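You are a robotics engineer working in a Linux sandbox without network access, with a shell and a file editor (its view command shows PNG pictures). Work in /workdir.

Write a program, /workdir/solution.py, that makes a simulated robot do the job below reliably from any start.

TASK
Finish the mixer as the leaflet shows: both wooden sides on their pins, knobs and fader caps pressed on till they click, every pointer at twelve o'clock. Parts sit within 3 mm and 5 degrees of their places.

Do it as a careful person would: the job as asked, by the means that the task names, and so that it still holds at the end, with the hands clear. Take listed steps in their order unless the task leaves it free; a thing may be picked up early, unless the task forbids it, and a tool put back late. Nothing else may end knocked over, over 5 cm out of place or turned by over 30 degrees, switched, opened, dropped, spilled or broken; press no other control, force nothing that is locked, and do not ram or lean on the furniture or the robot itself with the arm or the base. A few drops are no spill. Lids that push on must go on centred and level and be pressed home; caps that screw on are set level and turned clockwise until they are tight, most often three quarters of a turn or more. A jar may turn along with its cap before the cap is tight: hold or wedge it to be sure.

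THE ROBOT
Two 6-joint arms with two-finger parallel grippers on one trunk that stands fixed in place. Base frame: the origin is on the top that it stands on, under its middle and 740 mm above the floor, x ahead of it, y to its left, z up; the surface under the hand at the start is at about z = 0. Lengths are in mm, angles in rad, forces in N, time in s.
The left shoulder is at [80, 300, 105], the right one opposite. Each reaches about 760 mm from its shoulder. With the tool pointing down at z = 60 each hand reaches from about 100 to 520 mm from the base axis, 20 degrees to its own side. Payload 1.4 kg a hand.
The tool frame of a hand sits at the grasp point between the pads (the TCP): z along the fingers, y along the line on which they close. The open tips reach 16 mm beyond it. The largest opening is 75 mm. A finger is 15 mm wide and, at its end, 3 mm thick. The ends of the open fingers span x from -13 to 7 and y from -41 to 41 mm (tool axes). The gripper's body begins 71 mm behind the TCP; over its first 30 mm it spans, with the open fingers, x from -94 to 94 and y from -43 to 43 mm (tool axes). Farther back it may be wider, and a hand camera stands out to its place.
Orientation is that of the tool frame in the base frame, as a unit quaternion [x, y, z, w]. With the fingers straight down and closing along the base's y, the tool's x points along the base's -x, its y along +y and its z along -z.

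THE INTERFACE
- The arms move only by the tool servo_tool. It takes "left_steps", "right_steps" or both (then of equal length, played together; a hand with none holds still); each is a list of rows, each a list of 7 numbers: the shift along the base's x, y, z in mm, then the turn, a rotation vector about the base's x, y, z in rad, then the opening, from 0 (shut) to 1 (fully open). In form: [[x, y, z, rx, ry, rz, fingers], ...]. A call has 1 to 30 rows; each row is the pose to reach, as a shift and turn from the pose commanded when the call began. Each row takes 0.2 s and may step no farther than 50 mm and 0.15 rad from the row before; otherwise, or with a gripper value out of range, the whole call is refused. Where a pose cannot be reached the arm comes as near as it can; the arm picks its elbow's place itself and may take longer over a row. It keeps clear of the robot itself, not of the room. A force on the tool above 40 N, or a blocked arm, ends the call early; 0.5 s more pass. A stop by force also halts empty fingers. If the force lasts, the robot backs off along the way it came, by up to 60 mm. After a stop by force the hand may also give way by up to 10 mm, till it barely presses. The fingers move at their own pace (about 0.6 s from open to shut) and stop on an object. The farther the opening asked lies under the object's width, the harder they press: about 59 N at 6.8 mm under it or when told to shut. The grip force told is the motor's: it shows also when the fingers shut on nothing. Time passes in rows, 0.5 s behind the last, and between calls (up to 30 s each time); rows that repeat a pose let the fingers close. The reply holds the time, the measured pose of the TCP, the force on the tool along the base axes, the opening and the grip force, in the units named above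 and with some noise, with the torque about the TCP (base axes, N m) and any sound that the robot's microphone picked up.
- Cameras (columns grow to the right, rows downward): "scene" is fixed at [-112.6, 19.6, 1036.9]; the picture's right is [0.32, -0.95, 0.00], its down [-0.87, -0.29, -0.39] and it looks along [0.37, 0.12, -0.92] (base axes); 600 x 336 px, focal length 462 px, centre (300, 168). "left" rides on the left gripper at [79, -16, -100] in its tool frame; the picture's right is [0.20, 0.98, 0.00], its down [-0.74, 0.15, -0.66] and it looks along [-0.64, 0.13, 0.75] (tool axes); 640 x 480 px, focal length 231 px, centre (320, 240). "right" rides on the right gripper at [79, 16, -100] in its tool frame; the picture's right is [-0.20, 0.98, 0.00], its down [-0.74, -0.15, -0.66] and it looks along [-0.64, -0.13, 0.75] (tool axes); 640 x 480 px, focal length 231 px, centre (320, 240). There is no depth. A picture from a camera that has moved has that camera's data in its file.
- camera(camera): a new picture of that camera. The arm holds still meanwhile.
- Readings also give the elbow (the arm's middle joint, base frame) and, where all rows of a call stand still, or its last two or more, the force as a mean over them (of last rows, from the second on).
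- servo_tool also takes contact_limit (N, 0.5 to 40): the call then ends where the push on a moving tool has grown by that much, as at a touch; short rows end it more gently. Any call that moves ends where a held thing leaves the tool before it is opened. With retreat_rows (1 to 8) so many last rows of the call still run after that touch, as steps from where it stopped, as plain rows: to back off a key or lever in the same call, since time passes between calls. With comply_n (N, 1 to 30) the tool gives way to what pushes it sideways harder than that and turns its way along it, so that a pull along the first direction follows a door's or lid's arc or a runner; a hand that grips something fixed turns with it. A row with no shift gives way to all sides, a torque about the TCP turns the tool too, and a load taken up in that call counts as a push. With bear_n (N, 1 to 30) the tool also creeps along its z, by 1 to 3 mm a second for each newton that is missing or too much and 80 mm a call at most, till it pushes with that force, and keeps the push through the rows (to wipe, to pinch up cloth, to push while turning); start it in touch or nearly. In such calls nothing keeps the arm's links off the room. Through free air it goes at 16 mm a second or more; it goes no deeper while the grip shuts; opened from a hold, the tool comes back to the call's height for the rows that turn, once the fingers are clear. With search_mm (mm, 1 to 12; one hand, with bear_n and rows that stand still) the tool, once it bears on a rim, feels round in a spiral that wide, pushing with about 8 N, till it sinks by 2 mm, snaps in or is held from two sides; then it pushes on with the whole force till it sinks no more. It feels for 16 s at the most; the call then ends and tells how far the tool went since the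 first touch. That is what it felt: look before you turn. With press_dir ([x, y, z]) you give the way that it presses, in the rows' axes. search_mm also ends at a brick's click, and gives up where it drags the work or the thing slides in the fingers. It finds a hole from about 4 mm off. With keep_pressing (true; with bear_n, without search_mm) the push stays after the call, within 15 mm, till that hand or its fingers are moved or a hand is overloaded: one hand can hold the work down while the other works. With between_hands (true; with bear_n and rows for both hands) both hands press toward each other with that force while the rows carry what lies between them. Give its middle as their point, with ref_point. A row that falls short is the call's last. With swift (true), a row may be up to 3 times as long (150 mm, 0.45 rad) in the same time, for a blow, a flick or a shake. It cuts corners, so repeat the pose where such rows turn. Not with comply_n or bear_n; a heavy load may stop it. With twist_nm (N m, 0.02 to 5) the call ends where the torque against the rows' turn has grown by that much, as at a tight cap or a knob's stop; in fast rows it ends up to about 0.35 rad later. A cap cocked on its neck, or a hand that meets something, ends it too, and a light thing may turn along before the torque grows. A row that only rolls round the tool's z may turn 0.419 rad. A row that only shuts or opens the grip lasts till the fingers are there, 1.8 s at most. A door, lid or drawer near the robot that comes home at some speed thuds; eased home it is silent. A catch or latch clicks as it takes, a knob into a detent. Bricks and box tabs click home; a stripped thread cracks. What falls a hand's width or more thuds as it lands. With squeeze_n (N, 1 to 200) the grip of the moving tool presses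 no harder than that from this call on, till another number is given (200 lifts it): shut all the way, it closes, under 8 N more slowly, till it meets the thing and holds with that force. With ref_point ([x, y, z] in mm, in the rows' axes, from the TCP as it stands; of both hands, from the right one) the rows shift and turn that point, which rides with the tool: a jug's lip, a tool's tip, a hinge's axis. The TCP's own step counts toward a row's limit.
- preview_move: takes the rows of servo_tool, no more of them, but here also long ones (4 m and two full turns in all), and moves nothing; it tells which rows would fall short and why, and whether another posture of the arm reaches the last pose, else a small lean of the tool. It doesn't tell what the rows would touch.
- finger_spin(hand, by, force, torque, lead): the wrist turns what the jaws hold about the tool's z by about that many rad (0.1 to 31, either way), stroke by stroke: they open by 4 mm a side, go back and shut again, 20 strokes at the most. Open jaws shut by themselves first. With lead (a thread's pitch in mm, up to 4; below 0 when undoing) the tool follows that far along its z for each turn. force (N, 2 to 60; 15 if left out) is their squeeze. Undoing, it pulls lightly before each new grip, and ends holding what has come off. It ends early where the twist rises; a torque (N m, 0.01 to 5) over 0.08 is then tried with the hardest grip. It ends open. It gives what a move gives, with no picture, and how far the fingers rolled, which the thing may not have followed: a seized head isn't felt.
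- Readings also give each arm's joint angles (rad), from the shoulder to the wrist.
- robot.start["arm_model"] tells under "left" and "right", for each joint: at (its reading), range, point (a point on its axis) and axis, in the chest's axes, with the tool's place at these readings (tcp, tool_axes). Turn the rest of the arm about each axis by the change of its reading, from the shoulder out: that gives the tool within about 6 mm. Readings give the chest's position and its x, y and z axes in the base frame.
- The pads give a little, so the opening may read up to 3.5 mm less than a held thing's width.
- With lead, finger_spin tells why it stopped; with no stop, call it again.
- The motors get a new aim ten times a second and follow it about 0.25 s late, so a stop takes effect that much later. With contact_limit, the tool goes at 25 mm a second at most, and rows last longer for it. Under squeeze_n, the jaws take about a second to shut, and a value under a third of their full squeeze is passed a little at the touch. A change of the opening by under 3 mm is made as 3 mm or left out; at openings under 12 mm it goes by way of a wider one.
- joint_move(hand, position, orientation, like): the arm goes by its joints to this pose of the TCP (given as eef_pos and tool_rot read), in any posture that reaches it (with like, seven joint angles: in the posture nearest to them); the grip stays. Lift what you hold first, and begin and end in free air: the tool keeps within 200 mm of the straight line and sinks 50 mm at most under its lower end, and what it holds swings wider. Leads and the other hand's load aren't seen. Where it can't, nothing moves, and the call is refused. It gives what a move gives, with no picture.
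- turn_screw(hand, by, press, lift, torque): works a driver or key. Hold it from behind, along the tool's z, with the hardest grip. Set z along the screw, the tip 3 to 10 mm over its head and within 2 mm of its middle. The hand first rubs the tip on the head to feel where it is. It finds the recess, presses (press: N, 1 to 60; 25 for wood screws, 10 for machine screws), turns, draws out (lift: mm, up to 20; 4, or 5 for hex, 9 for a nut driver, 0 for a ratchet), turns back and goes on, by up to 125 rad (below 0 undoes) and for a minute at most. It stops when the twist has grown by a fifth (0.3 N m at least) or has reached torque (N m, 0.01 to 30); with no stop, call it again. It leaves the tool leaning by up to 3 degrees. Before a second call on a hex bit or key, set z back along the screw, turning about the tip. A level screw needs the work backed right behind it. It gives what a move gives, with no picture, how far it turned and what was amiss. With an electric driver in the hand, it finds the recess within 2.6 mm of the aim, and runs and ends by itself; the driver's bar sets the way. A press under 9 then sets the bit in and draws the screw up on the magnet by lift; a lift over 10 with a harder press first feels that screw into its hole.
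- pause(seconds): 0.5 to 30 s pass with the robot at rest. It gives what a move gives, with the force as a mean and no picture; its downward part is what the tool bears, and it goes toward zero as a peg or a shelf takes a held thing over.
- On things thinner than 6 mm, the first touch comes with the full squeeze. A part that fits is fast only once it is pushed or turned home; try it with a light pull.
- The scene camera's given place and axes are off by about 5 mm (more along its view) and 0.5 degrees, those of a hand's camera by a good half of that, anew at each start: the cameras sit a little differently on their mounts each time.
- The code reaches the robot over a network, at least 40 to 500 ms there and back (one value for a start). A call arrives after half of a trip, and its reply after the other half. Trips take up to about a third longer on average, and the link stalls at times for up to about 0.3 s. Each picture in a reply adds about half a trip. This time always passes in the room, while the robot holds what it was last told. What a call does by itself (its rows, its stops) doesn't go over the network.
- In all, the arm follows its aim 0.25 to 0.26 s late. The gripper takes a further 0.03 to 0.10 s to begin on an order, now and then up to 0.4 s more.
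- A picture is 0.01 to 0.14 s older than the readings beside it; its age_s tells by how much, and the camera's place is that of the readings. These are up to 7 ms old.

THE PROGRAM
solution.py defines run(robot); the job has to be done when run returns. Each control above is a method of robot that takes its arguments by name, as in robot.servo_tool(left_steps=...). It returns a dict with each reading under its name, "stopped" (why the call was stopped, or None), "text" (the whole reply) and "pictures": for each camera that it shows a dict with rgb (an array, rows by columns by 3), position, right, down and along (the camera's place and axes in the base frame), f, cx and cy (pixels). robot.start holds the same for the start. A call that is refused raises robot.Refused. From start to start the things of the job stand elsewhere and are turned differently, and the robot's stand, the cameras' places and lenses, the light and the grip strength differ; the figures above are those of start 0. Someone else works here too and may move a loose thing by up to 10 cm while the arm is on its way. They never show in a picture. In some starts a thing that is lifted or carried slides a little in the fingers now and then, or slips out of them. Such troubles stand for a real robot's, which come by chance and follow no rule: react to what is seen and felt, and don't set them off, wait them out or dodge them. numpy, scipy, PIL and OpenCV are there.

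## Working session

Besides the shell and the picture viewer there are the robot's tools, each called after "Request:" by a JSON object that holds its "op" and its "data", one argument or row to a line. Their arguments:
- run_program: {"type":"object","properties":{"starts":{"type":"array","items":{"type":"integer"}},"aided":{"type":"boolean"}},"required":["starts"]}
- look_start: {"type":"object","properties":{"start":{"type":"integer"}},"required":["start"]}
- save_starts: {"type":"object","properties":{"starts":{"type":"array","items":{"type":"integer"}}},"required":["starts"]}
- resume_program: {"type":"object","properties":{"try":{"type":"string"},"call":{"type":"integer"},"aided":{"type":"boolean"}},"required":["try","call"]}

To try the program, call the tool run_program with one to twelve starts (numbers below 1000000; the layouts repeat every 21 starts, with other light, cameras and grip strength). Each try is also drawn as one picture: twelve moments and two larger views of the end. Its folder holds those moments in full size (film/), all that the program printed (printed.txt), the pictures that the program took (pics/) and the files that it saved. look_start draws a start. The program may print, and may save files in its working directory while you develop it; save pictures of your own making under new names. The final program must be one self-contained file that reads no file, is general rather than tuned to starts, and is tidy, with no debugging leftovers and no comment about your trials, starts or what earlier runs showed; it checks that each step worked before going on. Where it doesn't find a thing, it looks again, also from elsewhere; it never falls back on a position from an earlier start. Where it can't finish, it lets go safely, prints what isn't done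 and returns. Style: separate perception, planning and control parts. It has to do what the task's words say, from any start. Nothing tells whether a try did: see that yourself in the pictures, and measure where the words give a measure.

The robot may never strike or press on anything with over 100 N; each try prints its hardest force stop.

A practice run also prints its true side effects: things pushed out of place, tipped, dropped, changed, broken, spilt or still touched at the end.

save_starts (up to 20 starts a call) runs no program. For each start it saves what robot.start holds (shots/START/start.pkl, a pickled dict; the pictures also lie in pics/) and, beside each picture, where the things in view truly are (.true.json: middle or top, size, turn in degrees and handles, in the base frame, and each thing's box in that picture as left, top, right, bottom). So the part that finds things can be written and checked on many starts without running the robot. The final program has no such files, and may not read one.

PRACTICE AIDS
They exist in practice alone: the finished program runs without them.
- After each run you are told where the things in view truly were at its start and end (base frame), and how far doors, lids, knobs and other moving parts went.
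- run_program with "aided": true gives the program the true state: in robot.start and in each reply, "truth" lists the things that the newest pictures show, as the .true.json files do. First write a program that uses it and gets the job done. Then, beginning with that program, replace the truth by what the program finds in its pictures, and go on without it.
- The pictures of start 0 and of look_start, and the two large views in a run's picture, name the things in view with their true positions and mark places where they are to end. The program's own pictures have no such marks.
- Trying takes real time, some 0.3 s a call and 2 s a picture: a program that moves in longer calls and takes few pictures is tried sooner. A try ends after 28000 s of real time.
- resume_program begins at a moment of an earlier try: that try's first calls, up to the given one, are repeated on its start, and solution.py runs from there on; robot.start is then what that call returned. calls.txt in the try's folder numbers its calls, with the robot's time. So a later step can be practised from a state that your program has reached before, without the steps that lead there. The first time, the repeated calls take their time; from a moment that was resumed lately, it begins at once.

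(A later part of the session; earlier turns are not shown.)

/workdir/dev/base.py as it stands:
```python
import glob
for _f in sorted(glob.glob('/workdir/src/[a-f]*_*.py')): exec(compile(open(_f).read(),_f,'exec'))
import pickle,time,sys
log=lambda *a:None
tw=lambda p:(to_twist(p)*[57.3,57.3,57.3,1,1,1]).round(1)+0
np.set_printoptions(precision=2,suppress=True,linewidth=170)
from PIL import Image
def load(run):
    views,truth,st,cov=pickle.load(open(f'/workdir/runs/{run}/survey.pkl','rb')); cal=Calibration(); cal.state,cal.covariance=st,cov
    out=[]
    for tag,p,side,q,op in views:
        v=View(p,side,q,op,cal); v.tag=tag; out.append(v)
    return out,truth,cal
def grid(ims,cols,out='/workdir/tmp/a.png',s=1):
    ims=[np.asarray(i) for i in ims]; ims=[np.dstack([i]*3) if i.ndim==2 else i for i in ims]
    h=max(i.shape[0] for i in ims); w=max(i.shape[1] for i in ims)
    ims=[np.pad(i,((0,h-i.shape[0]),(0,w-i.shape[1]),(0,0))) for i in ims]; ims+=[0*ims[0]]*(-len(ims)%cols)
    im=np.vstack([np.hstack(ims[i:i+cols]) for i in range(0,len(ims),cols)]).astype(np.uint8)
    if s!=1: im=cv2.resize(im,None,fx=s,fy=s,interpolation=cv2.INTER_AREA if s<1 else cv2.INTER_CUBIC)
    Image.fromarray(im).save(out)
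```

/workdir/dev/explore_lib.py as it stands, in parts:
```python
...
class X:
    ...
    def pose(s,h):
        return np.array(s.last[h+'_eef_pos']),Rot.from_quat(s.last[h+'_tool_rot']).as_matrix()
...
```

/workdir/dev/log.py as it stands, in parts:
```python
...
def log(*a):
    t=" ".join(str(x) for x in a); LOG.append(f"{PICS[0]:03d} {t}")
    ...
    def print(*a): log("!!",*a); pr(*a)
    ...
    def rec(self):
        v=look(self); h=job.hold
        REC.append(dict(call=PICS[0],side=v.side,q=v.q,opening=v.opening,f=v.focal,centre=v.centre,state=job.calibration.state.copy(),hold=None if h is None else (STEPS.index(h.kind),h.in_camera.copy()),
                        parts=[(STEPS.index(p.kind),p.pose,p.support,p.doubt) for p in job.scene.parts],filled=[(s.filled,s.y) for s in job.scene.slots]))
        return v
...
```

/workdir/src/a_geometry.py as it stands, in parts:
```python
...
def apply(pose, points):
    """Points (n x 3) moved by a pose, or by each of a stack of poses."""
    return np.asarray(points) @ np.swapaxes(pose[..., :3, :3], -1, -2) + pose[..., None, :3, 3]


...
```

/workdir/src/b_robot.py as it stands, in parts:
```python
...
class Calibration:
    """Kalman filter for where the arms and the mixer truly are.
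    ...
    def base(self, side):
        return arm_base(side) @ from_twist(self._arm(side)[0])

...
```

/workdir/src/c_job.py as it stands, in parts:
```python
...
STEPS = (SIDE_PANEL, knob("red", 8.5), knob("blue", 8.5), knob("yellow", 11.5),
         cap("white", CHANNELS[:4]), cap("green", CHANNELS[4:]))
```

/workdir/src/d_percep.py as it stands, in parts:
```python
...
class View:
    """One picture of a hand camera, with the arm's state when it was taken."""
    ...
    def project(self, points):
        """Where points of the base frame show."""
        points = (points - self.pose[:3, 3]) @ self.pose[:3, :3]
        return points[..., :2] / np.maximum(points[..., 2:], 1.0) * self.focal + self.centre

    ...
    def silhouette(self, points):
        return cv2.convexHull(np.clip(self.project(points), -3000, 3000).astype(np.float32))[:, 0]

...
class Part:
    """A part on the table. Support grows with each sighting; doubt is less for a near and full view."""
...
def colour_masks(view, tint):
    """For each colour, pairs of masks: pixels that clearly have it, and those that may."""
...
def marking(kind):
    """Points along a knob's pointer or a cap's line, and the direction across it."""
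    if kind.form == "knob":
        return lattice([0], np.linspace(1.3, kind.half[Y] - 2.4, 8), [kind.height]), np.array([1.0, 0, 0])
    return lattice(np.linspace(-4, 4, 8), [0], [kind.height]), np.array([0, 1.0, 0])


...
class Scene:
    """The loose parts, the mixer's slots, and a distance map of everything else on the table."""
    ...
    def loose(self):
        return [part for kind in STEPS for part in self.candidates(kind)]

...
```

```bash
cd /workdir && sed -e 's/  */ /g' runs/017_start0/log.txt | head -190 | cut -c1-200
```

```text
056 mixer [345. 92.1] -89.98213900698686
073 calibrated 1 [137, 95, 115, 68, 119, 98, 144]
089 calibrated -1 [115, 51, 99, 86, 82, 87, 93]
089 sides [1, -1] parts [2, 4, 4, 1, 4, 1] 48
089 walnut side L at [310. 246.] pitch 0 open 34 cost 0.8 slot -114 200.4
093 hover [ 0. 0. 1.9 -0.5 19.4 0. ]
093 -> L at [330. 246.] pitch 0 open 34 cost 0.3 slot -114 
097 close 0.42 [ 0. 0. -1.6 0.7 10.9 -2.7]
097 !! walnut side: it has moved
098 walnut side L at [340. 246.] pitch 0 open 34 cost 0.3 slot -114 227.9
100 hover [ 0. 0. 0.8 0.3 -36.7 2.7]
100 -> L at [304. 245.] pitch 0 open 34 cost 0.3 slot -114 
104 close 0.52 [ 0. 0. -0.6 -2.8 22.1 -14.8]
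104 !! walnut side: it has moved
105 walnut side L at [326. 249.] pitch 0 open 34 cost 0.6 slot -114 238.0
107 hover [ 0. 0. 1.2 1.9 13.3 14.8]
107 -> L at [339. 247.] pitch 0 open 34 cost 0.3 slot -114 
111 close 0.62 [ 0. 0. -1.3 0.4 -33. -1.8]
111 !! walnut side: it has moved
112 walnut side L at [306. 245.] pitch 0 open 34 cost 0.3 slot -114 247.9
114 hover [ 0. 0. 1.1 -0.8 28.1 1.8]
114 -> L at [334. 246.] pitch 0 open 34 cost 0.3 slot -114 
118 close 0.43 [ 0. 0. -1.1 -0.8 7.5 -9.6]
119 down [ 0.1 -0.5 -0.2 -1.1 0.9 -2.1] h 2.1
120 grip 15.5
122 hold [0.7] [-0.3 -0.2 0.2 -0.1 -0.3 4.9]
125 face 155 [-0.3 0.1 -0.1 0.3 -1.6 -0.1]
125 hold [0.7 0.7 0.7] [-0.7 0. -0.1 0.3 -0.1 2. ]
125 lined up [-0.1 0.3 -0.1 -3.2 0.5 -0.4]
127 engage (0, 0) 0.2 [-0.2 1.1]
129 face 153 [ 0. 0. -0.2 0.4 -0.7 0.2]
129 hold [0.7 0.7 0.7] [ 0.3 0. -0.1 0.1 0.1 0.3]
129 lined up [ 0.1 -0.6 0. -0.1 0. -0.9]
131 engage (0, 0) -0.4 [-0.1 0.7]
133 face 151 [-0.1 0. -0.1 0.3 -0.7 0. ]
133 hold [0.8 0.8 0.8] [ 0. 0. 0. 0. 0.5 -0.1]
133 lined up [-0.1 0.1 -0.1 -0.9 0.2 0.9]
135 engage (1.2, 0) -0.6 [-0.3 0.7]
137 face 152 [ 0. 0. 0. 0.1 -0.2 -0.1]
137 hold [0.8 0.8 0.8] [ 0.1 0. 0. 0. -0.2 -0.1]
137 lined up [ 0. -0.3 -0.1 -0.4 0.8 0. ]
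139 engage (-1.2, 0) -0.5 [-0.3 0.7]
141 face 153 [-0.1 -0.1 0. 0.5 0.1 -0.1]
141 hold [0.7 0.7 0.7] [ 0.1 0. 0. 0. 0.2 -0.1]
141 lined up [-0.1 -0.1 0. -0.1 0.9 0.2]
143 engage (0, 1.2) -0.7 [ 0.1 -0.1]
145 face 152 [-0.1 0. -0.1 0.2 -0.2 -0.1]
145 hold [0.8 0.8 0.8] [ 0.1 0. 0. 0. 0.7 -0.2]
145 lined up [ 0. -0.2 0. -1.2 -0.5 0.1]
147 engage (0, -1.2) -1.0 [0.7 0.5]
149 face 152 [-0.1 0.1 -0.1 0. -0.8 -0.2]
149 hold [0.8 0.8 0.7] [ 0. 0. 0. -0.1 0. -0.3]
149 lined up [ 0. -0.1 0. 0.1 0.7 0.4]
151 engage (2.4, 0) -1.5 [-0.2 -0.3]
153 face 157 [-0.2 0.2 0.2 -0.7 -0.2 -0.4]
153 hold [0.7 0.7 0.7] [-0.1 0. 0. 0. 0.1 0.1]
153 lined up [ 0. 0.4 0. 0.2 -0.9 -0.1]
155 engage (-2.4, 0) -0.7 [-1.3 0.8]
155 !! walnut side: it would not go on
159 put down [200. 160.] -1.1
161 walnut side L at [218. -24.] pitch 0 open 34 cost 0.3 slot -114 364.6
163 !! walnut side: it is not where it was seen
163 walnut side L at [200. 160.] pitch 0 open 34 cost 0.3 slot -114 369.0
165 hover [ 0. 0. -2.1 -4.1 -107. 0. ]
165 -> L at [257. 251.] pitch 0 open 34 cost 0.3 slot -114 
169 !! walnut side: it is not where it was seen
170 looking around for walnut side
172 walnut side L at [217. -30.] pitch 0 open 34 cost 0.3 slot -114 385.1
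174 hover [ 0. 0. -1.8 -0.3 -84.7 0. ]
174 -> L at [205. 54.] pitch 0 open 34 cost 0.3 slot -114 
178 close 0.81 [ 0. 0. -1. 1.3 91.2 -4. ]
178 !! walnut side: it has moved
179 walnut side L at [214. -37.] pitch 0 open 34 cost 0.3 slot -114 396.4
181 hover [ 0. 0. 1.6 -0.2 -82.2 4. ]
181 -> L at [206. 45.] pitch 0 open 34 cost 0.3 slot -114 
185 close 0.74 [ 0. 0. -1.5 3. 82.6 -0.8]
185 !! walnut side: it has moved
186 walnut side L at [213. -37.] pitch 0 open 34 cost 0.3 slot -114 406.9
188 hover [ 0. 0. 7.7 -1.8 -74.5 0.8]
188 -> L at [208. 37.] pitch 0 open 34 cost 0.3 slot -114 
192 !! walnut side: it is not where it was seen
193 walnut side L at [223. 193.] pitch 0 open 34 cost 0.3 slot -114 417.0
195 hover [0. 0. 1.6 2.1 1.4 0. ]
195 -> L at [221. 193.] pitch 0 open 34 cost 0.3 slot -114 
199 !! walnut side: it is not where it was seen
200 looking around for walnut side
202 red knob L at [427. 379.] pitch 0 open 35 cost 0.0 slot -82 432.3
205 hover [ 0. 0. -7.8 -1.5 -1.2 0. ]
205 -> L at [428. 380.] pitch 0 open 35 cost 0.0 slot -82 
209 close 0.99 [ 0. 0. 3. -0.3 0.8 0. ]
210 down [-0.5 -0.1 0.4 -0.4 2. 0.4] h -0.4
211 grip 15.5
213 hold [0.8] [ 0. 0. 0.5 -0.3 0. 0. ]
216 face 76 [-0.1 0. 0. -0.2 -0.1 0. ]
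216 hold [0.9 0.9 0.9] [0. 0. 0.2 0.1 0. 0.1]
216 lined up [-0.5 0.1 -0.1 -1.2 0. 0.3]
217 engage (0, 0) -6.4 [0. 0.4]
218 heard snap stopped None
218 press 13 True [ 1.3 -1. 0.1 0.7 -0.2 0.6] [5.2, -0.4, 14.5]
219 eased [ 1.4 -1.1 0.2 0.7 0. -0.6]
222 face 81 [0. 0. 0. 0. 0.2 0.2]
222 check 0.91 [ 0. 0. 0.1 -0.3 0. 0. ]
223 red knob L at [286. 324.] pitch 0 open 35 cost 0.1 slot 38 471.0
225 hover [0. 0. 2.3 0.9 0.7 0. ]
225 -> L at [285. 323.] pitch 0 open 35 cost 0.1 slot 38 
229 close 0.93 [ 0. 0. -8. -0.4 0.1 0. ]
230 down [ 0.3 -0.5 0. -1. -1.3 0.3] h -0.3
231 grip 15.5
233 hold [1.] [ 0. 0. 0.2 -0.2 0.9 0. ]
237 face 131 [ 0. -0.1 0. 0.2 -0.3 -0.1]
237 hold [1. 1. 0.] [ 0. 0. 0.2 -0.1 0. 0. ]
237 lined up [ 0.6 -0.2 -0.2 1.1 0.2 1. ]
238 engage (0, 0) -6.6 [ 0.2 -0.2]
239 heard snap stopped None
239 press 13 True [-2. 1.2 0.1 0.7 -0.4 1. ] [0.4, -1.5, 15.0]
240 eased [-2.1 1.4 0.6 -0.1 -0.3 -0.5]
243 face 135 [ 0.1 0. 0.1 -0.3 0.5 -0.1]
243 check 0.86 [ 0. 0. -1.3 0.2 -0.4 0. ]
244 red knob L at [ 141. -183.] pitch 12 open 35 cost 1.6 slot -42 512.1
247 hover [ 0. 0. -6.8 0.9 0.3 0. ]
247 -> L at [ 141. -182.] pitch 12 open 35 cost 1.5 slot -42 
251 close 0.96 [0. 0. 2. 0.3 0. 0. ]
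252 down [ 0.5 -0.1 -0.1 -0.9 -1.6 0. ] h 0.2
253 grip 15.2
255 hold [1.] [ 0. 0. 0.2 -1.1 0.7 0. ]
258 face 120 [-0.1 -0.1 0.1 0.3 0.3 0.2]
258 hold [0.9 0.9 0.3] [ 0. 0. 0.1 -0.1 0. 0. ]
258 lined up [ 0.6 0.1 -0.4 -0.7 0.1 -1.1]
259 engage (0, 0) -7.2 [-1.7 0.1]
260 heard snap stopped None
260 press 13 True [-1.8 -0.5 0.5 -0.3 -0.3 0.9] [2.4, 0.0, 15.3]
261 eased [-1.8 -0.6 0.8 -0.2 -0.5 -0.1]
264 face 124 [ 0.1 -0.1 0. 0.5 0.3 0.1]
264 check 0.9 [ 0. 0. 2.2 0.7 -0.2 0. ]
265 red knob R at [ 284. -235.] pitch -24 open 35 cost 3.3 slot -2 551.6
268 hover [ 0. 0. 0.3 -3.4 -0.7 0. ]
268 -> R at [ 282. -237.] pitch -24 open 35 cost 2.8 slot -2 
272 close 0.93 [ 0. 0. -1.2 0.4 0.6 0. ]
273 down [-0.2 -0.2 -0.2 0.5 0.7 -0.7] h 0.9
274 grip 15.5
276 hold [0.9] [ 0. 0. -0.9 -0.2 -0.1 0. ]
280 face 86 [-0.1 0.1 -0.1 -0.5 0.3 -0.1]
280 hold [0.9 0.8 0.8] [0. 0. 0.9 0. 0.1 0.1]
280 lined up [ 0.3 0. -1.1 -0.7 0.2 0.3]
281 engage (0, 0) -7.9 [2.1 0.2]
282 heard snap stopped None
282 press 13 True [ 0.6 4.4 0.6 -1.9 0.8 1.6] [-4.2, 2.7, 14.6]
283 eased [ 1.1 4.9 1.3 -0.8 0.4 -0.8]
286 face 86 [-0.1 0. 0. -0.4 0. -0.1]
286 check 0.73 [ 0. 0. -0.1 -0.1 -0.3 0. ]
287 blue knob L at [381. 318.] pitch 0 open 35 cost 0.5 slot -2 597.7
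291 hover [ 0. 0. 6.1 -0.2 0. 0. ]
291 -> L at [381. 318.] pitch 0 open 35 cost 0.0 slot -2 
296 close 0.96 [ 0. 0. -5.8 0.4 -0.4 0. ]
297 down [-0.7 -0.1 0. 0.5 1.7 0.2] h -0.2
298 grip 15.2
300 hold [0.8] [ 0. 0. 0.1 -0.3 0. 0. ]
303 face 129 [ 0. 0. 0. 0.6 -0.4 -0.6]
303 hold [0.9 0.9 0.1] [ 0. 0. -1.3 0.1 0. 0.2]
303 lined up [-0.6 0.2 1.4 0. 0.9 -0.3]
304 engage (0, 0) -4.6 [-0.5 0.6]
305 heard snap stopped None
305 press 13 True [ 1.3 -0.9 -0.1 0.4 0.6 -0.2] [3.6, -2.1, 14.7]
306 eased [ 1.2 -0.8 -0.5 0.4 0.8 -0.9]
309 face 130 [ 0. -0.1 0. 0.4 -0.1 0.1]
309 check 0.94 [ 0. 0. 0.2 -0.2 0.1 0. ]
310 blue knob L at [348. 364.] pitch 0 open 35 cost 0.1 slot -42 648.9
313 hover [ 0. 0. -1.8 0.1 -0.2 0. ]
313 -> L at [348. 364.] pitch 0 open 35 cost 0.1 slot -42 
317 close 0.97 [ 0. 0. 1.6 0.2 -0.1 0. ]
318 down [-0.2 0.1 -0.1 -0.2 0.5 0.7] h -0.7
319 grip 15.8
321 hold [0.9] [ 0. 0. -1.4 -0.1 -0.2 0. ]
324 face 120 [ 0. 0. 0. -0.2 0.1 0. ]
324 hold [0.9 0.9 0.4] [ 0. 0. -0.2 0.1 -0.1 0.5]
324 lined up [-0.3 0.3 0.3 0.6 -0.4 0.9]
325 engage (0, 0) -4.8 [-0.5 0.7]
326 heard snap stopped None
326 press 13 True [ 0.4 -1. 0. 0.1 0.2 0.4] [4.6, -1.2, 12.9]
327 eased [ 0.5 -1. 0.1 0.1 0.5 -0.4]
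330 face 123 [-0.1 0. 0.1 0.2 -0.2 0. ]
330 check 0.94 [ 0. 0. -1. -0.1 0. 0. ]
331 blue knob R at [ 349. -235.] pitch -12 open 35 cost 1.3 slot 38 685.8
335 hover [ 0. 0. 0. -1.3 -0.1 0. ]
335 -> R at [ 348. -235.] pitch -12 open 35 cost 0.8 slot 38 
339 close 0.9 [ 0. 0. -1.7 0.8 0.2 0. ]
340 down [ 0.1 -0.4 0. -1. -1.1 0.1] h -0.3
341 grip 15.5
343 hold [0.9] [ 0. 0. 1.4 -0.5 -0.2 0. ]
346 face 114 [-0.3 0.1 0.1 -0.5 -0.3 -0.2]
```

```bash
cd /workdir && cat > dev/brief.py <<'E'
import sys,re,glob
def brief(f):
    out=[]; cur=''
    for l in open(f):
        l=re.sub(' +',' ',l.strip()).replace('[ ','[').replace(' ]',']'); n,_,t=l.partition(' '); w=t.split(' ')
        v=[float(x) for x in re.findall(r'-?\d+\.?\d*',t[t.rfind('['):])] if '[' in t else []
        if ' at [' in t and w[0]!='->': out.append(cur); cur=f'{n} {w[0]}'; last=t; continue
        if w[0]=='->': cur+=' '+re.sub(r'at |open |cost |slot |\.(?=[ \]])','',t[3:]).replace('pitch ','p')
        elif w[0]=='hover': cur+=f' hov{v[2:5]}' if abs(v[2])>12 or max(map(abs,v[3:5]))>5 else ''
        elif w[0]=='close': cur+=f' close{w[1]}{v[2:]}' if float(w[1])<.8 or abs(v[2])>10 or max(map(abs,v[3:]))>2.5 else ''
        elif w[0]=='down': cur+=f' h{w[-1]}'
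        elif w[0]=='grip': pass
        elif w[0]=='hold':
            sh=[float(x) for x in re.findall(r'\d+\.?\d*',t[:t.index(']')])]
            cur+=f' hold{sh}{v}' if max(sh)<.7 or max(map(abs,v[:3]))>2.5 or max(map(abs,v[3:]))>1.8 else ''
        elif w[0]=='face': cur+=f' face{w[1]}{v}' if int(w[1])<50 or max(map(abs,v[3:]))>2.5 else ''
        elif w[0]=='lined': cur+=f' lined{v}' if max(map(abs,v[3:]))>3 else ''
        elif w[0]=='engage': cur+=' e'+t[t.index(')')+2:].split(' ')[0]
        elif w[0]=='heard': cur+='' if t=='heard snap stopped None' else ' <'+t+'>'
        elif w[0]=='press': cur+=f' P{w[1]}'+('' if w[2]=='True' else 'x')
        elif w[0]=='eased': cur+=f' tilt{(v[0]**2+v[1]**2)**.5:.1f} z{v[5]}'
        elif w[0]=='check': cur+=f' chk{w[1]} {v[2]}° {v[3]} {v[4]}'+(f' z{v[5]}' if v[5] else '')
        elif w[0] in('mixer','calibrated','sides','levers','end','looking'): out.append(cur); cur=n+' '+t
        else: cur+=' | '+t[:230]
    return "\n".join(o for o in out+[cur] if o)
for a in sys.argv[1:]:
    for f in sorted(glob.glob(f'/workdir/runs/{a}/log.txt')): print('==',f.split('/')[3]); print(brief(f))
E
python3 dev/brief.py 017_start0 | tail -n +20; python3 dev/brief.py 017_start13 | cut -c1-420
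```

```text
244 red L [141 -182] p12 35 1.5 -42 h0.2 e-7.2 P13 tilt1.9 z-0.1 chk0.9 2.2° 0.7 -0.2
265 red R [282 -237] p-24 35 2.8 -2 h0.9 e-7.9 P13 tilt5.0 z-0.8 chk0.73 -0.1° -0.1 -0.3
287 blue L [381 318] p0 35 0.0 -2 h-0.2 e-4.6 P13 tilt1.4 z-0.9 chk0.94 0.2° -0.2 0.1
310 blue L [348 364] p0 35 0.1 -42 h-0.7 e-4.8 P13 tilt1.1 z-0.4 chk0.94 -1.0° -0.1 0.0
331 blue R [348 -235] p-12 35 0.8 38 h-0.3 e-0.3 e-0.8 e-0.5 lined[-0.3, 0.2, 0.4, 1.2, 0.0, -3.1] e-0.4 e-0.0 e-4.9 P13 tilt3.3 z0.2 chk0.93 -2.4° 0.1 -0.4
368 blue R [478 -88] p34 35 14.2 -82 h1.4 hold[0.9][0.0, 0.0, -22.5, 4.4, -5.2, 0.0] e1.6 e-8.2 P13 tilt3.6 z0.3 chk0.93 21.4° -1.0 0.3
394 yellow R [293 -100] p-12 41 0.4 80 h0.5 e0.5 e0.6 e-4.4 P13 tilt3.1 z-0.5 chk0.74 0.1° 0.3 -0.4
421 levers [np.float64(-30.1), np.float64(-54.8), np.float64(-39.8), np.float64(-61.9)]
421 white L [193 433] p0 32 0.3 -2 | !! white cap: it is not where it was seen
429 white L [177 240] p0 42 1.0 -82 | clock: 903.6 | left_eef_pos: [165.4, 239.7, 40.7] | left_tool_rot: [-0.629, 0.777, 0.018, -0.01] | left_wrist_force: [1.2, 1.4, 0.7] | left_torque: [-0.04, 0.04, 0.03] | left_opening: 41.9 | left_grasp_force: 0.2 | left_joint angl | !! white cap: the arm fell short
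437 white L [177 241] p0 42 1.0 -82 h-0.4 e-1.1 e-7.0 P13 tilt0.9 z-0.1 chk0.99 0.1° -0.4 0.1
460 white R [419 -97] p12 32 1.3 38 close0.73[-0.5, 0.7, 1.2, 0.0] h-0.1 e-5.1 P13 tilt2.1 z-0.2 chk0.93 -1.0° 0.1 0.2
482 white R [411 -218] p-24 32 1.5 -42 h-0.5 e-6.0 P13 tilt4.3 z-0.4 chk0.96 0.0° 0.5 0.2
504 looking around for white cap
507 looking around for white cap
509 levers [np.float64(-35.8)]
509 green L [480 279] p0 42 2.7 80 h-0.6 e-6.6 P13 tilt1.6 z1.0 chk0.96 -0.3° -0.3 0.1
533 end 1095.0 NoneType: None | 
== 017_start13
056 mixer [262.8 -23.4] -86.20826828306392
073 calibrated 1 [137, 65, 136, 92, 135, 84, 114]
090 calibrated -1 [133, 110, 49, 100, 92, 70, 79]
090 sides [1, -1] parts [2, 4, 4, 1, 4, 1] 51
090 walnut | !! walnut side: it is not where it was seen
093 walnut hov[1.2, -4.9, 28.7] L [358 156] p0 34 0.1 -114 | !! walnut side: it is not where it was seen
102 walnut | !! walnut side: it is not where it was seen
106 looking around for walnut side
109 walnut hov[0.7, -6.4, 29.0] L [352 155] p0 34 0.1 -114 close0.41[-0.9, -1.8, 18.3, -10.4] | !! walnut side: it has moved
118 walnut hov[0.7, 2.9, -48.4] L [322 153] p0 34 0.1 -114 close0.51[-1.2, -1.1, 33.7, -9.0] | !! walnut side: it has moved
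125 walnut hov[1.2, 0.4, 18.2] L [374 156] p0 34 0.1 -114 close0.65[-1.2, -1.0, -48.8, -1.8] | !! walnut side: it has moved
132 walnut hov[1.1, 0.2, 38.5] L [364 156] p0 34 0.1 -114 | !! walnut side: it is not where it was seen
139 looking around for walnut side
142 red | clock: 309.3 | left_eef_pos: [75.0, -67.5, 152.8] | left_tool_rot: [0.709, 0.702, -0.059, 0.023] | left_wrist_force: [-1.2, 7.1, -3.9] | left_torque: [-0.06, 0.0, 0.03] | left_opening: 35.0 | left_grasp_force: 0.1 | left_joint ang | !! red knob: the arm fell short
143 red | clock: 310.5 | left_eef_pos: [75.4, -67.8, 153.5] | left_tool_rot: [0.709, 0.702, -0.06, 0.024] | left_wrist_force: [-0.3, 3.6, -1.4] | left_torque: [0.0, 0.0, 0.04] | left_opening: 35.0 | left_grasp_force: 0.1 | left_joint angles | !! red knob: the arm fell short
144 red | clock: 311.7 | left_eef_pos: [75.5, -67.8, 153.5] | left_tool_rot: [0.709, 0.702, -0.06, 0.024] | left_wrist_force: [-0.9, 3.5, -2.0] | left_torque: [-0.02, -0.03, 0.02] | left_opening: 35.0 | left_grasp_force: 0.0 | left_joint an | !! red knob: the arm fell short
145 red | clock: 312.9 | left_eef_pos: [75.5, -67.8, 153.5] | left_tool_rot: [0.709, 0.702, -0.06, 0.024] | left_wrist_force: [-1.2, 4.3, -1.4] | left_torque: [-0.03, -0.03, 0.0] | left_opening: 35.0 | left_grasp_force: 0.0 | left_joint ang | !! red knob: the arm fell short
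146 red | clock: 314.1 | left_eef_pos: [75.6, -67.9, 153.5] | left_tool_rot: [0.709, 0.702, -0.06, 0.024] | left_wrist_force: [-1.4, 3.5, -1.4] | left_torque: [-0.06, -0.01, 0.04] | left_opening: 35.0 | left_grasp_force: 0.0 | left_joint an | !! red knob: the arm fell short
147 red | clock: 315.2 | left_eef_pos: [75.7, -67.9, 153.5] | left_tool_rot: [0.709, 0.702, -0.06, 0.024] | left_wrist_force: [-1.3, 4.7, -2.3] | left_torque: [-0.02, -0.04, 0.02] | left_opening: 35.0 | left_grasp_force: 0.1 | left_joint an | !! red knob: the arm fell short
148 red | clock: 316.4 | left_eef_pos: [75.7, -68.0, 153.5] | left_tool_rot: [0.709, 0.702, -0.06, 0.024] | left_wrist_force: [-0.8, 3.8, -1.2] | left_torque: [-0.03, -0.04, -0.01] | left_opening: 35.0 | left_grasp_force: 0.0 | left_joint a | !! red knob: the arm fell short
149 red | clock: 317.6 | left_eef_pos: [75.8, -68.0, 153.6] | left_tool_rot: [0.709, 0.702, -0.06, 0.024] | left_wrist_force: [0.0, 3.5, -2.2] | left_torque: [-0.03, 0.0, 0.0] | left_opening: 35.0 | left_grasp_force: 0.1 | left_joint angles | !! red knob: the arm fell short
150 red | clock: 318.7 | left_eef_pos: [75.8, -68.0, 153.6] | left_tool_rot: [0.709, 0.703, -0.06, 0.024] | left_wrist_force: [-0.6, 3.3, -2.0] | left_torque: [-0.05, -0.01, 0.04] | left_opening: 35.0 | left_grasp_force: 0.1 | left_joint an | !! red knob: the arm fell short
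151 red | clock: 319.9 | left_eef_pos: [75.8, -68.1, 153.6] | left_tool_rot: [0.709, 0.703, -0.06, 0.024] | left_wrist_force: [-0.9, 4.1, -1.6] | left_torque: [-0.02, -0.02, 0.01] | left_opening: 35.0 | left_grasp_force: 0.0 | left_joint an | !! red knob: the arm fell short
152 red | clock: 321.0 | left_eef_pos: [75.9, -68.1, 153.6] | left_tool_rot: [0.709, 0.703, -0.06, 0.024] | left_wrist_force: [-0.4, 2.7, -1.4] | left_torque: [-0.05, -0.01, 0.05] | left_opening: 35.0 | left_grasp_force: 0.0 | left_joint an | !! red knob: the arm fell short
153 red | clock: 322.2 | left_eef_pos: [75.9, -68.1, 153.6] | left_tool_rot: [0.709, 0.703, -0.06, 0.024] | left_wrist_force: [-0.9, 3.4, -2.1] | left_torque: [-0.01, -0.05, 0.04] | left_opening: 35.0 | left_grasp_force: 0.1 | left_joint an | !! red knob: the arm fell short
154 red | clock: 323.3 | left_eef_pos: [75.8, -68.4, 153.5] | left_tool_rot: [0.709, 0.703, -0.06, 0.024] | left_wrist_force: [-1.5, 3.8, -1.6] | left_torque: [-0.01, -0.08, -0.01] | left_opening: 35.0 | left_grasp_force: 0.0 | left_joint a | !! red knob: the arm fell short
155 red | clock: 324.5 | left_eef_pos: [75.8, -68.4, 153.5] | left_tool_rot: [0.709, 0.703, -0.06, 0.024] | left_wrist_force: [-0.6, 2.7, -1.5] | left_torque: [-0.05, -0.04, 0.02] | left_opening: 35.0 | left_grasp_force: 0.0 | left_joint an | !! red knob: the arm fell short
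156 red | clock: 325.6 | left_eef_pos: [75.9, -68.4, 153.5] | left_tool_rot: [0.709, 0.703, -0.06, 0.024] | left_wrist_force: [-0.5, 3.3, -1.3] | left_torque: [-0.03, -0.03, 0.03] | left_opening: 35.0 | left_grasp_force: 0.0 | left_joint an | !! red knob: the arm fell short
157 red | clock: 326.8 | left_eef_pos: [75.9, -68.5, 153.6] | left_tool_rot: [0.709, 0.703, -0.06, 0.024] | left_wrist_force: [0.3, 4.3, -1.4] | left_torque: [-0.03, -0.03, 0.03] | left_opening: 35.0 | left_grasp_force: 0.1 | left_joint ang | !! red knob: the arm fell short
158 red | clock: 328.0 | left_eef_pos: [75.9, -68.5, 153.6] | left_tool_rot: [0.709, 0.703, -0.06, 0.024] | left_wrist_force: [-1.7, 3.2, -1.5] | left_torque: [-0.02, -0.06, 0.02] | left_opening: 35.0 | left_grasp_force: 0.1 | left_joint an | !! red knob: the arm fell short
159 red | clock: 329.1 | left_eef_pos: [76.0, -68.5, 153.6] | left_tool_rot: [0.709, 0.703, -0.06, 0.024] | left_wrist_force: [-0.1, 2.9, -0.5] | left_torque: [-0.04, -0.04, 0.0] | left_opening: 35.0 | left_grasp_force: 0.0 | left_joint ang | !! red knob: the arm fell short
160 blue L [193 228] p0 35 0.0 -42 | !! blue knob: it is not where it was seen
168 blue R [246 -309] p0 35 0.0 -82 h-0.3 hold[0.9][0.0, 0.0, 4.1, -0.2, -0.6, 0.0] e-0.7 e-0.6 e-1.4 e-5.2 P13 tilt2.9 z-0.8 chk0.91 1.7° 0.3 -0.1
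200 blue L [127 247] p-12 35 0.2 38 | !! blue knob: the robot's body is in the way
206 blue hov[-20.4, -2.6, 1.8] L [459 224] p-24 35 4.4 38 h0.8 e0.6 e-5.8 P13 tilt3.9 z-0.9 chk0.67 -1.2° 0.0 -0.7
231 blue L [127 246] p-12 35 5.0 -42 | !! blue knob: the robot's body is in the way
236 blue L [128 246] p-24 35 6.5 -42 h0.5 e-5.3 P13 tilt2.9 z-0.1 chk0.77 -1.8° 0.1 -0.4
256 blue hov[-15.1, -2.2, 0.7] R [376 -217] p-12 35 14.1 -2 close0.68[7.3, 2.1, -1.3, 0.0] h-0.2 hold[0.6, 0.6, 0.6][0.0, 0.0, -0.1, 0.0, 0.0, -0.1] e-5.2 P13 <heard pop stopped None> tilt1.8 z0.5 chk0.86 2.6° 0.5 -0.4
279 yellow R [296 -238] p-12 41 0.7 80 close0.72[8.7, 1.7, -0.3, 0.0] h-0.4 e-6.0 P13 tilt0.8 z0.2 chk0.83 -0.8° 0.3 -0.3
299 levers [np.float64(-30.5), np.float64(-54.6), np.float64(-39.6), np.float64(-62.0)]
299 white R [386 -350] p0 32 0.0 -2 | !! white cap: it is not where it was seen
307 white R [341 -291] p0 32 0.0 -2 | !! white cap: it is not where it was seen
314 white L [233 243] p0 32 0.0 -82 | !! white cap: it is not where it was seen
323 white L [395 216] p0 42 1.0 -42 h-0.4 e-6.0 P13 tilt1.3 z0.1 chk0.96 0.1° -0.4 0.3
344 white L [233 243] p0 32 0.0 -2 | !! white cap: it is not where it was seen
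351 white | !! white cap: it is not where it was seen
354 looking around for white cap
357 looking around for white cap
359 levers [np.float64(-35.6)]
359 green L [326 217] p12 32 1.2 80 h-0.4 hold[0.6][0.0, 0.0, 1.8, -0.6, -0.5, 0.0] e-0.1 e-7.6 P13 tilt2.3 z0.4 chk0.83 -1.4° -0.4 -0.1
384 end 784.1 NoneType: None | 
```

```bash
cd /workdir && cat >> dev/base.py <<'E'
class Rec:
    def __init__(s,run):
        s.run=run; d=pickle.load(open(f'/workdir/runs/{run}/rec.pkl','rb')); s.d=d; s.rec={r['call']:r for r in d['rec']}; s.tints=d['tints']
    def get(s,call):
        r=s.rec[call]; cal=Calibration(); cal.state=r['state']; cal.covariance=s.d['cov'].copy()
        rgb=np.array(Image.open(f"/workdir/runs/{s.run}/pics/{call:03d}_{'left' if r['side']>0 else 'right'}.png").convert('RGB'))
        v=View(dict(rgb=rgb,f=r['f'],cx=r['centre'][0],cy=r['centre'][1]),r['side'],r['q'],r['opening'],cal); v.call=call
        sc=Scene(cal); sc.tints=s.tints; sc.parts=[Part(STEPS[k],p,su,do) for k,p,su,do in r['parts']]
        for sl,(f,y) in zip(sc.slots,r['filled']): sl.filled,sl.y=f,y
        v.hold=None if r['hold'] is None else (STEPS[r['hold'][0]],r['hold'][1])
        return v,sc
def draw(v,items=(),box=None,s=1,text=None):
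    im=cv2.resize(v.rgb,None,fx=s,fy=s,interpolation=cv2.INTER_CUBIC)
    for k,p,c in items:
        cv2.polylines(im,[np.int32((v.silhouette(apply(p,k.corners))*s-.5)*8)],True,c,1,cv2.LINE_AA,3)
        if k.form!='side': cv2.polylines(im,[np.int32((v.project(apply(p,marking(k)[0][[0,-1]]))*s-.5)*8)],False,c,1,cv2.LINE_AA,3)
    if box is not None:
        x,y,r=[int(b*s) for b in box]; im=np.pad(im,((r,r),(r,r),(0,0)))[max(y,0):max(y,0)+2*r,max(x,0):max(x,0)+2*r].copy()
    cv2.putText(im,str(text or v.call),(3,14),0,.5,(255,255,0)); return im
E
cat > tmp/v3.py <<'E'
exec(open('/workdir/dev/base.py').read())
R=Rec(sys.argv[1]); ims=[]
for c in map(int,sys.argv[2:]):
    v,sc=R.get(c); it=[(p.kind,p.pose,(0,255,0)) for p in sc.loose()]
    if v.hold: it.append((v.hold[0],v.pose@v.hold[1],(255,0,255)))
    ims.append(draw(v,it))
grid(ims,3 if len(ims)>4 else 2,s=.8 if len(ims)>4 else 1)
E
python3 tmp/v3.py 017_start0 93 97 122 129 163 174
```

```text
Traceback (most recent call last):
  File "/workdir/tmp/v3.py", line 4, in <module>
    v,sc=R.get(c); it=[(p.kind,p.pose,(0,255,0)) for p in sc.loose()]
         ~~~~~^^^
  File "<string>", line 26, in get
FileNotFoundError: [Errno 2] No such file or directory: '/workdir/runs/017_start0/pics/093_left.png'
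```

View /workdir/tmp/a.png

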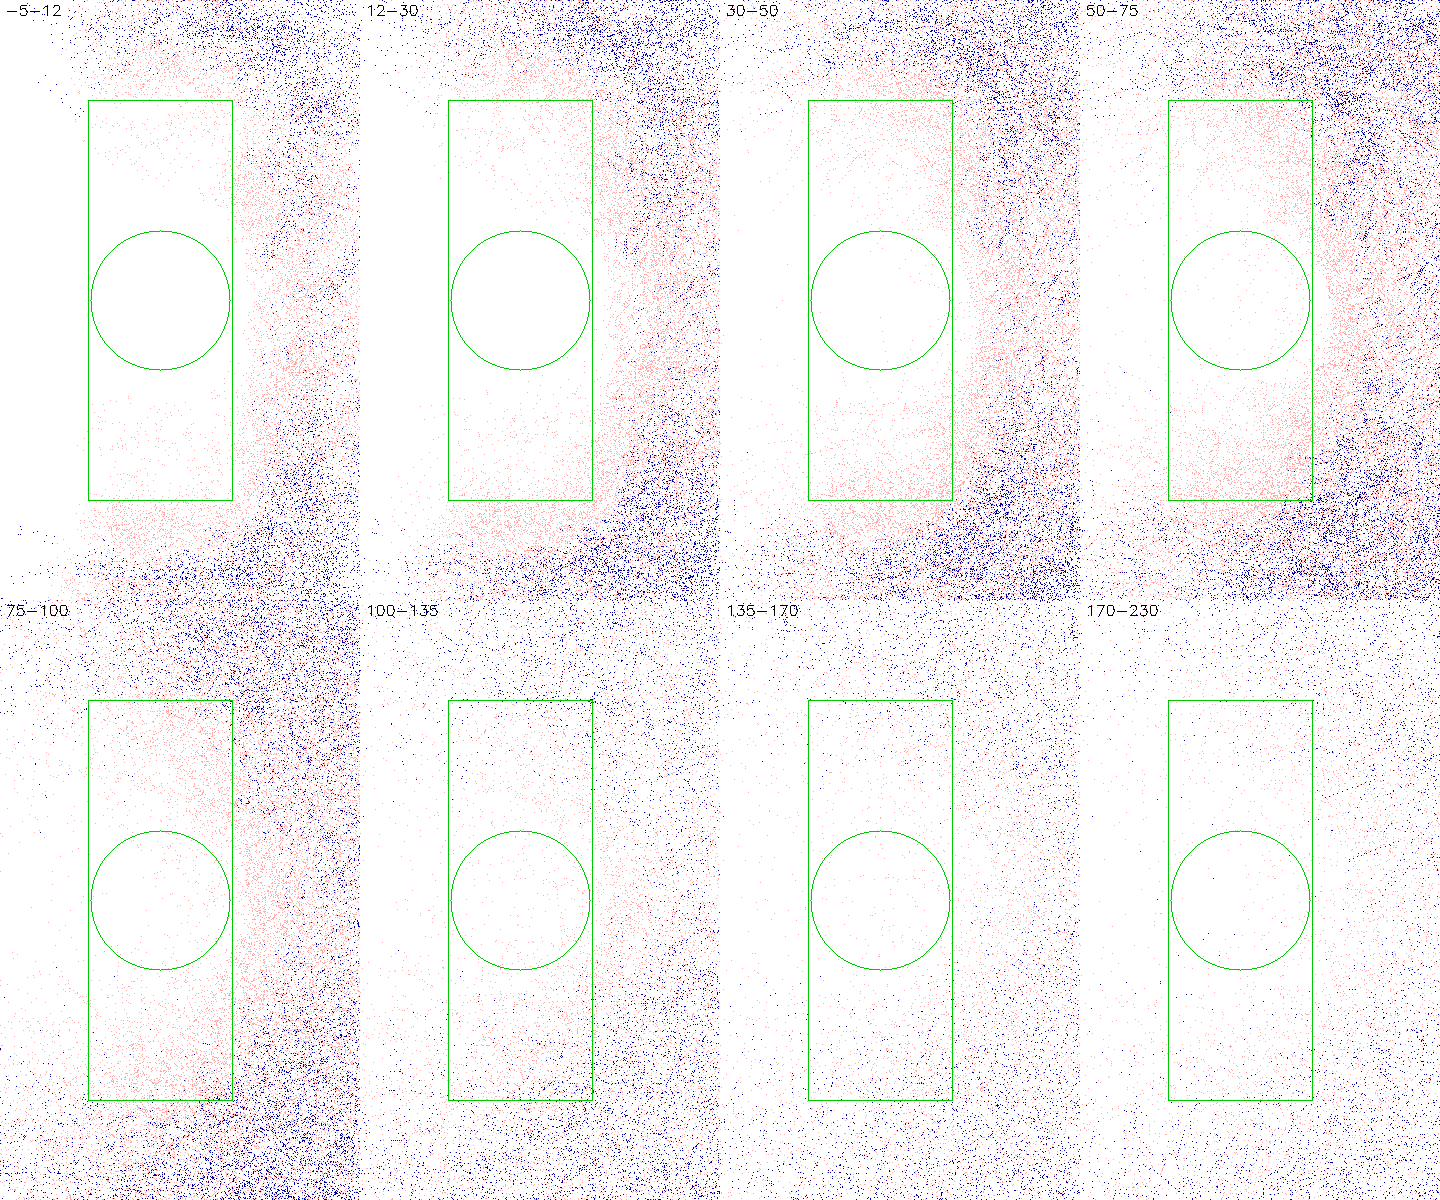

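```bash
cd /workdir && ls runs/017_start0/pics/*.png | wc -l; ls runs/017_start0/pics/*.png | xargs -n1 basename | tr '\n' ' '; python3 -c "
import pickle
d=pickle.load(open('runs/017_start0/rec.pkl','rb')); print([r['call'] for r in d['rec']])"; sed -n 85,100p runs/017_start0/calls.txt; du -sh runs; df -h /workdir | tail -1; ls -la --time-style=full-iso runs/017_start0 solution.py
```

```text
153
000_left.png 000_right.png 000_scene.png 005_left.png 008_left.png 010_left.png 013_left.png 015_left.png 018_left.png 020_left.png 023_left.png 025_left.png 028_left.png 030_left.png 033_left.png 035_left.png 039_right.png 042_right.png 044_right.png 047_right.png 049_right.png 052_right.png 054_right.png 057_right.png 059_right.png 062_right.png 064_right.png 067_right.png 069_right.png 074_left.png 078_left.png 081_left.png 083_left.png 087_left.png 089_left.png 092_left.png 097_right.png 099_right.png 102_right.png 104_right.png 106_right.png 109_right.png 111_right.png 116_left.png 120_left.png 124_left.png 128_left.png 132_left.png 136_left.png 139_left.png 144_left.png 148_left.png 151_left.png 156_left.png 161_left.png 165_left.png 170_left.png 175_left.png 179_left.png 184_left.png 195_left.png 197_left.png 202_left.png 205_left.png 207_left.png 211_left.png 215_left.png 219_left.png 222_left.png 226_left.png 230_left.png 234_left.png 237_left.png 240_left.png 245_left.png 249_left.png 252_left.png 259_left.png 262_left.png 266_left.png 270_left.png 275_left.png 281_left.png 285_left.png 290_left.png 294_left.png 297_left.png 304_left.png 308_right.png 312_right.png 316_right.png 321_right.png 327_right.png 333_left.png 338_left.png 342_left.png 345_left.png 352_left.png 356_left.png 360_left.png 364_left.png 367_left.png 374_left.png 379_right.png 383_right.png 387_right.png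 390_right.png 394_right.png 397_right.png 400_right.png 403_right.png 407_right.png 413_right.png 417_right.png 421_right.png 425_right.png 428_right.png 431_right.png 434_right.png 440_right.png 444_right.png 448_right.png 452_right.png 456_right.png 459_right.png 462_right.png 468_right.png 472_left.png 477_left.png 481_left.png 488_left.png 492_left.png 496_left.png 499_left.png 503_left.png 509_left.png 514_right.png 518_right.png 522_right.png 525_right.png 532_right.png 536_right.png 540_right.png 544_right.png 548_right.png 554_right.png 559_right.png 561_right.png 565_left.png 569_left.png 573_left.png 577_left.png 583_left.png [4, 6, 8, 10, 12, 14, 16, 18, 20, 22, 24, 26, 28, 31, 33, 35, 37, 39, 41, 43, 45, 47, 49, 51, 53, 55, 59, 62, 64, 66, 69, 71, 73, 77, 79, 81, 83, 85, 87, 89, 93, 97, 100, 104, 107, 111, 114, 118, 122, 125, 129, 133, 137, 141, 145, 149, 153, 163, 165, 169, 172, 174, 178, 181, 185, 188, 192, 195, 199, 202, 205, 209, 213, 216, 222, 225, 229, 233, 237, 243, 247, 251, 255, 258, 264, 268, 272, 276, 280, 286, 291, 296, 300, 303, 309, 313, 317, 321, 324, 330, 335, 339, 343, 346, 349, 352, 355, 358, 361, 367, 371, 375, 379, 382, 384, 387, 393, 397, 401, 405, 408, 411, 414, 420, 424, 428, 432, 439, 443, 447, 450, 453, 459, 464, 468, 472, 475, 481, 485, 489, 493, 497, 503, 507, 509, 513, 517, 521, 525, 531]
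85 191.8 s camera
86 196.2 s servo_tool
87 196.3 s camera
88 200.4 s servo_tool
89 200.4 s camera
90 215.6 s servo_tool
91 216.4 s servo_tool
92 221.3 s servo_tool
93 221.4 s camera
94 222.9 s servo_tool
95 222.9 s preview_move
96 226.5 s servo_tool
97 226.6 s camera
98 227.9 s servo_tool
99 231.5 s servo_tool
100 231.6 s camera
1.2G	runs
/dev/vda        252G  2.9G   79G   4% /
-rw-r--r-- 1 agent agent 81604 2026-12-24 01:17:04.987981158 +0000 solution.py

runs/017_start0:
total 1980
drwxr-xr-x  4 agent agent    4096 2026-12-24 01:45:05.698656012 +0000 .
drwxr-xr-x 31 agent agent    4096 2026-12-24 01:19:37.930582975 +0000 ..
-rw-r--r--  1 agent agent   11596 1970-01-01 00:00:00.000000000 +0000 calls.txt
drwxr-xr-x  2 agent agent    4096 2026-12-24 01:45:05.662656010 +0000 film
-rw-r--r--  1 agent agent 1413771 1970-01-01 00:00:00.000000000 +0000 film.png
-rw-r--r--  1 agent agent   17047 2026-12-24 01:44:05.525982434 +0000 log.txt
drwxr-xr-x  2 agent agent   12288 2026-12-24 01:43:59.135975672 +0000 pics
-rw-r--r--  1 agent agent     443 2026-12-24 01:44:05.527779967 +0000 printed.txt
-rw-r--r--  1 agent agent  464284 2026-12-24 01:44:05.527779967 +0000 rec.pkl
-rw-r--r--  1 agent agent   81604 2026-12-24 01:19:37.936979779 +0000 solution.py
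```

```bash
cd /workdir && python3 - <<'E'
p='dev/base.py'; s=open(p).read()
s=s.replace("s.tints=d['tints']\n","s.tints=d['tints']\n        for r,f in zip(d['rec'],sorted(glob.glob(f'/workdir/runs/{run}/pics/*.png'),key=lambda f:int(f.split('/')[-1].split('_')[0]))[3:]): r['file']=f\n")
s=s.replace('''Image.open(f"/workdir/runs/{s.run}/pics/{call:03d}_{'left' if r['side']>0 else 'right'}.png")''',"Image.open(r['file'])")
open(p,'w').write(s)
E
python3 tmp/v3.py 017_start0 93 97 122 129 163 174
```

```text
(no output)
```

View /workdir/tmp/a.png

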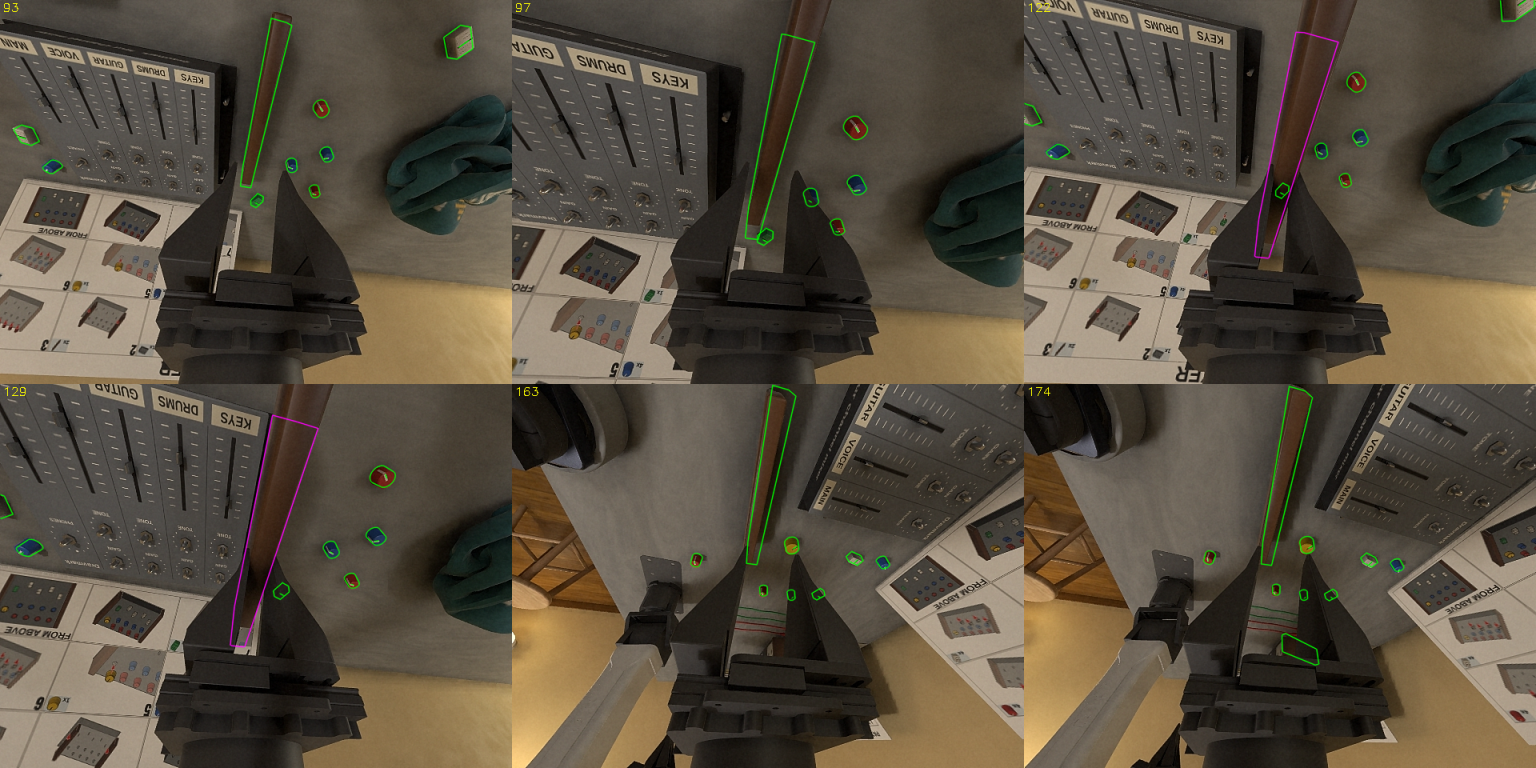

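```bash
cd /workdir && cat > tmp/v4.py <<'E'
exec(open('/workdir/dev/base.py').read())
ims=[]
for run,cs in (('017_start0',(93,97,163,169)),('017_start13',(93,96,102,106))):
    R=Rec(run)
    for c in cs:
        c=min(R.rec,key=lambda k:abs(k-c)); v,sc=R.get(c); m=colour_masks(v,R.tints[v.side])['walnut'][0][0]
        a=draw(v)[:330,210:430]; b=np.dstack([m*255,m*255,v.hand_mask*120])[:330,210:430]; ims+=[np.clip(a*1.5,0,255),b]
        logs=np.log(cv2.GaussianBlur(v.rgb*(1/R.tints[v.side]).astype(np.float32),(0,0),.8)+.07); r,b=logs[...,0]-logs[...,1],logs[...,2]-logs[...,1]
        print(run,c,R.tints[v.side])
        for row in (40,120): print(np.degrees(np.arctan2(b,r))[row,325:385:3].round(),np.hypot(r,b)[row,325:385:3].round(2),sep='\n')
grid(ims,8)
E
python3 tmp/v4.py | head -24
```

```text
017_start0 93 [81. 74. 64.]
[-37.  85. 172. -14. -45. -19. -16. -24. -26. -23.  -6.  -6. -17. -48.  77.  48.  76.  35. 179.  58.]
[0.01 0.03 0.01 0.08 0.37 0.18 0.19 0.25 0.25 0.21 0.15 0.17 0.1  0.01 0.02 0.02 0.02 0.02 0.01 0.01]
[-37. -43. -45. -32. -36. -45. -59. -46. -55. -45. -44. -69. -52.   9. -63. -51. -52. -36.   2.  21.]
[0.34 0.38 0.43 0.4  0.44 0.27 0.11 0.08 0.08 0.08 0.08 0.07 0.04 0.02 0.02 0.01 0.02 0.02 0.01 0.02]
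017_start0 97 [81. 74. 64.]
[-164.   60.   97.   48.  102.  -19.  -41.  -40.  -45.  -39.   -9.  -24.  -23.  -34.  -30.  -24.  -10.   -7.   -1.   -0.]
[0.01 0.01 0.02 0.03 0.01 0.03 0.15 0.32 0.47 0.31 0.17 0.2  0.26 0.3  0.25 0.2  0.17 0.12 0.11 0.14]
[-37. -42. -45. -33. -30. -28. -39. -37. -29. -31. -35. -35. -53. -54. -64. -62. -65. -83. -64. -70.]
[0.14 0.39 0.5  0.3  0.3  0.36 0.4  0.37 0.38 0.34 0.34 0.29 0.15 0.07 0.08 0.06 0.09 0.08 0.05 0.04]
017_start0 163 [81. 74. 64.]
[-39. -43. -40. -47. -47. -53. -62. -35. -51. -68. -88. -85. -84. -53. -19.  83. 102. 108. 102. 131.]
[0.41 0.43 0.41 0.47 0.48 0.2  0.07 0.06 0.06 0.06 0.09 0.06 0.04 0.05 0.03 0.03 0.02 0.05 0.05 0.06]
[-69. -73. -75. -62. -69. -58. -76. -16. 112.  92. 121. 112. 130. 150. 103. 122. 134. 125. 133.   2.]
[0.48 0.42 0.39 0.28 0.2  0.13 0.06 0.02 0.03 0.05 0.04 0.05 0.06 0.04 0.06 0.07 0.05 0.04 0.05 0.01]
017_start0 169 [81. 74. 64.]
[-55. -61. -59. -58. -64. -68. -67. -73. -59. -49. -42. -58. -67. -65. -67. -53. -58. -75. -63. -64.]
[0.08 0.1  0.09 0.09 0.08 0.1  0.09 0.09 0.07 0.07 0.06 0.09 0.08 0.08 0.07 0.08 0.07 0.11 0.1  0.1 ]
[-67. -53. -62. -70. -74. -67. -64. -58. -58. -62. -66. -55. -54. -60. -71. -67. -75. -70. -67. -45.]
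[0.04 0.07 0.08 0.11 0.12 0.12 0.1  0.11 0.11 0.12 0.1  0.11 0.12 0.1  0.13 0.1  0.12 0.14 0.12 0.09]
017_start13 93 [90. 80. 70.]
[108. 134. 141. 101.  98. 107. 122. 126. 147.  32.  91.  42.  69. 139. 109.  70. -18. -49. -59.  48.]
[0.03 0.03 0.03 0.04 0.04 0.04 0.04 0.05 0.03 0.05 0.04 0.01 0.02 0.02 0.05 0.01 0.04 0.11 0.12 0.01]
[-44. -48. -49. -46. -47. -57. -61. -65. -55. -56. -82. -68.  65.  50.  61.  43. 123. 143. 134. -47.]
```

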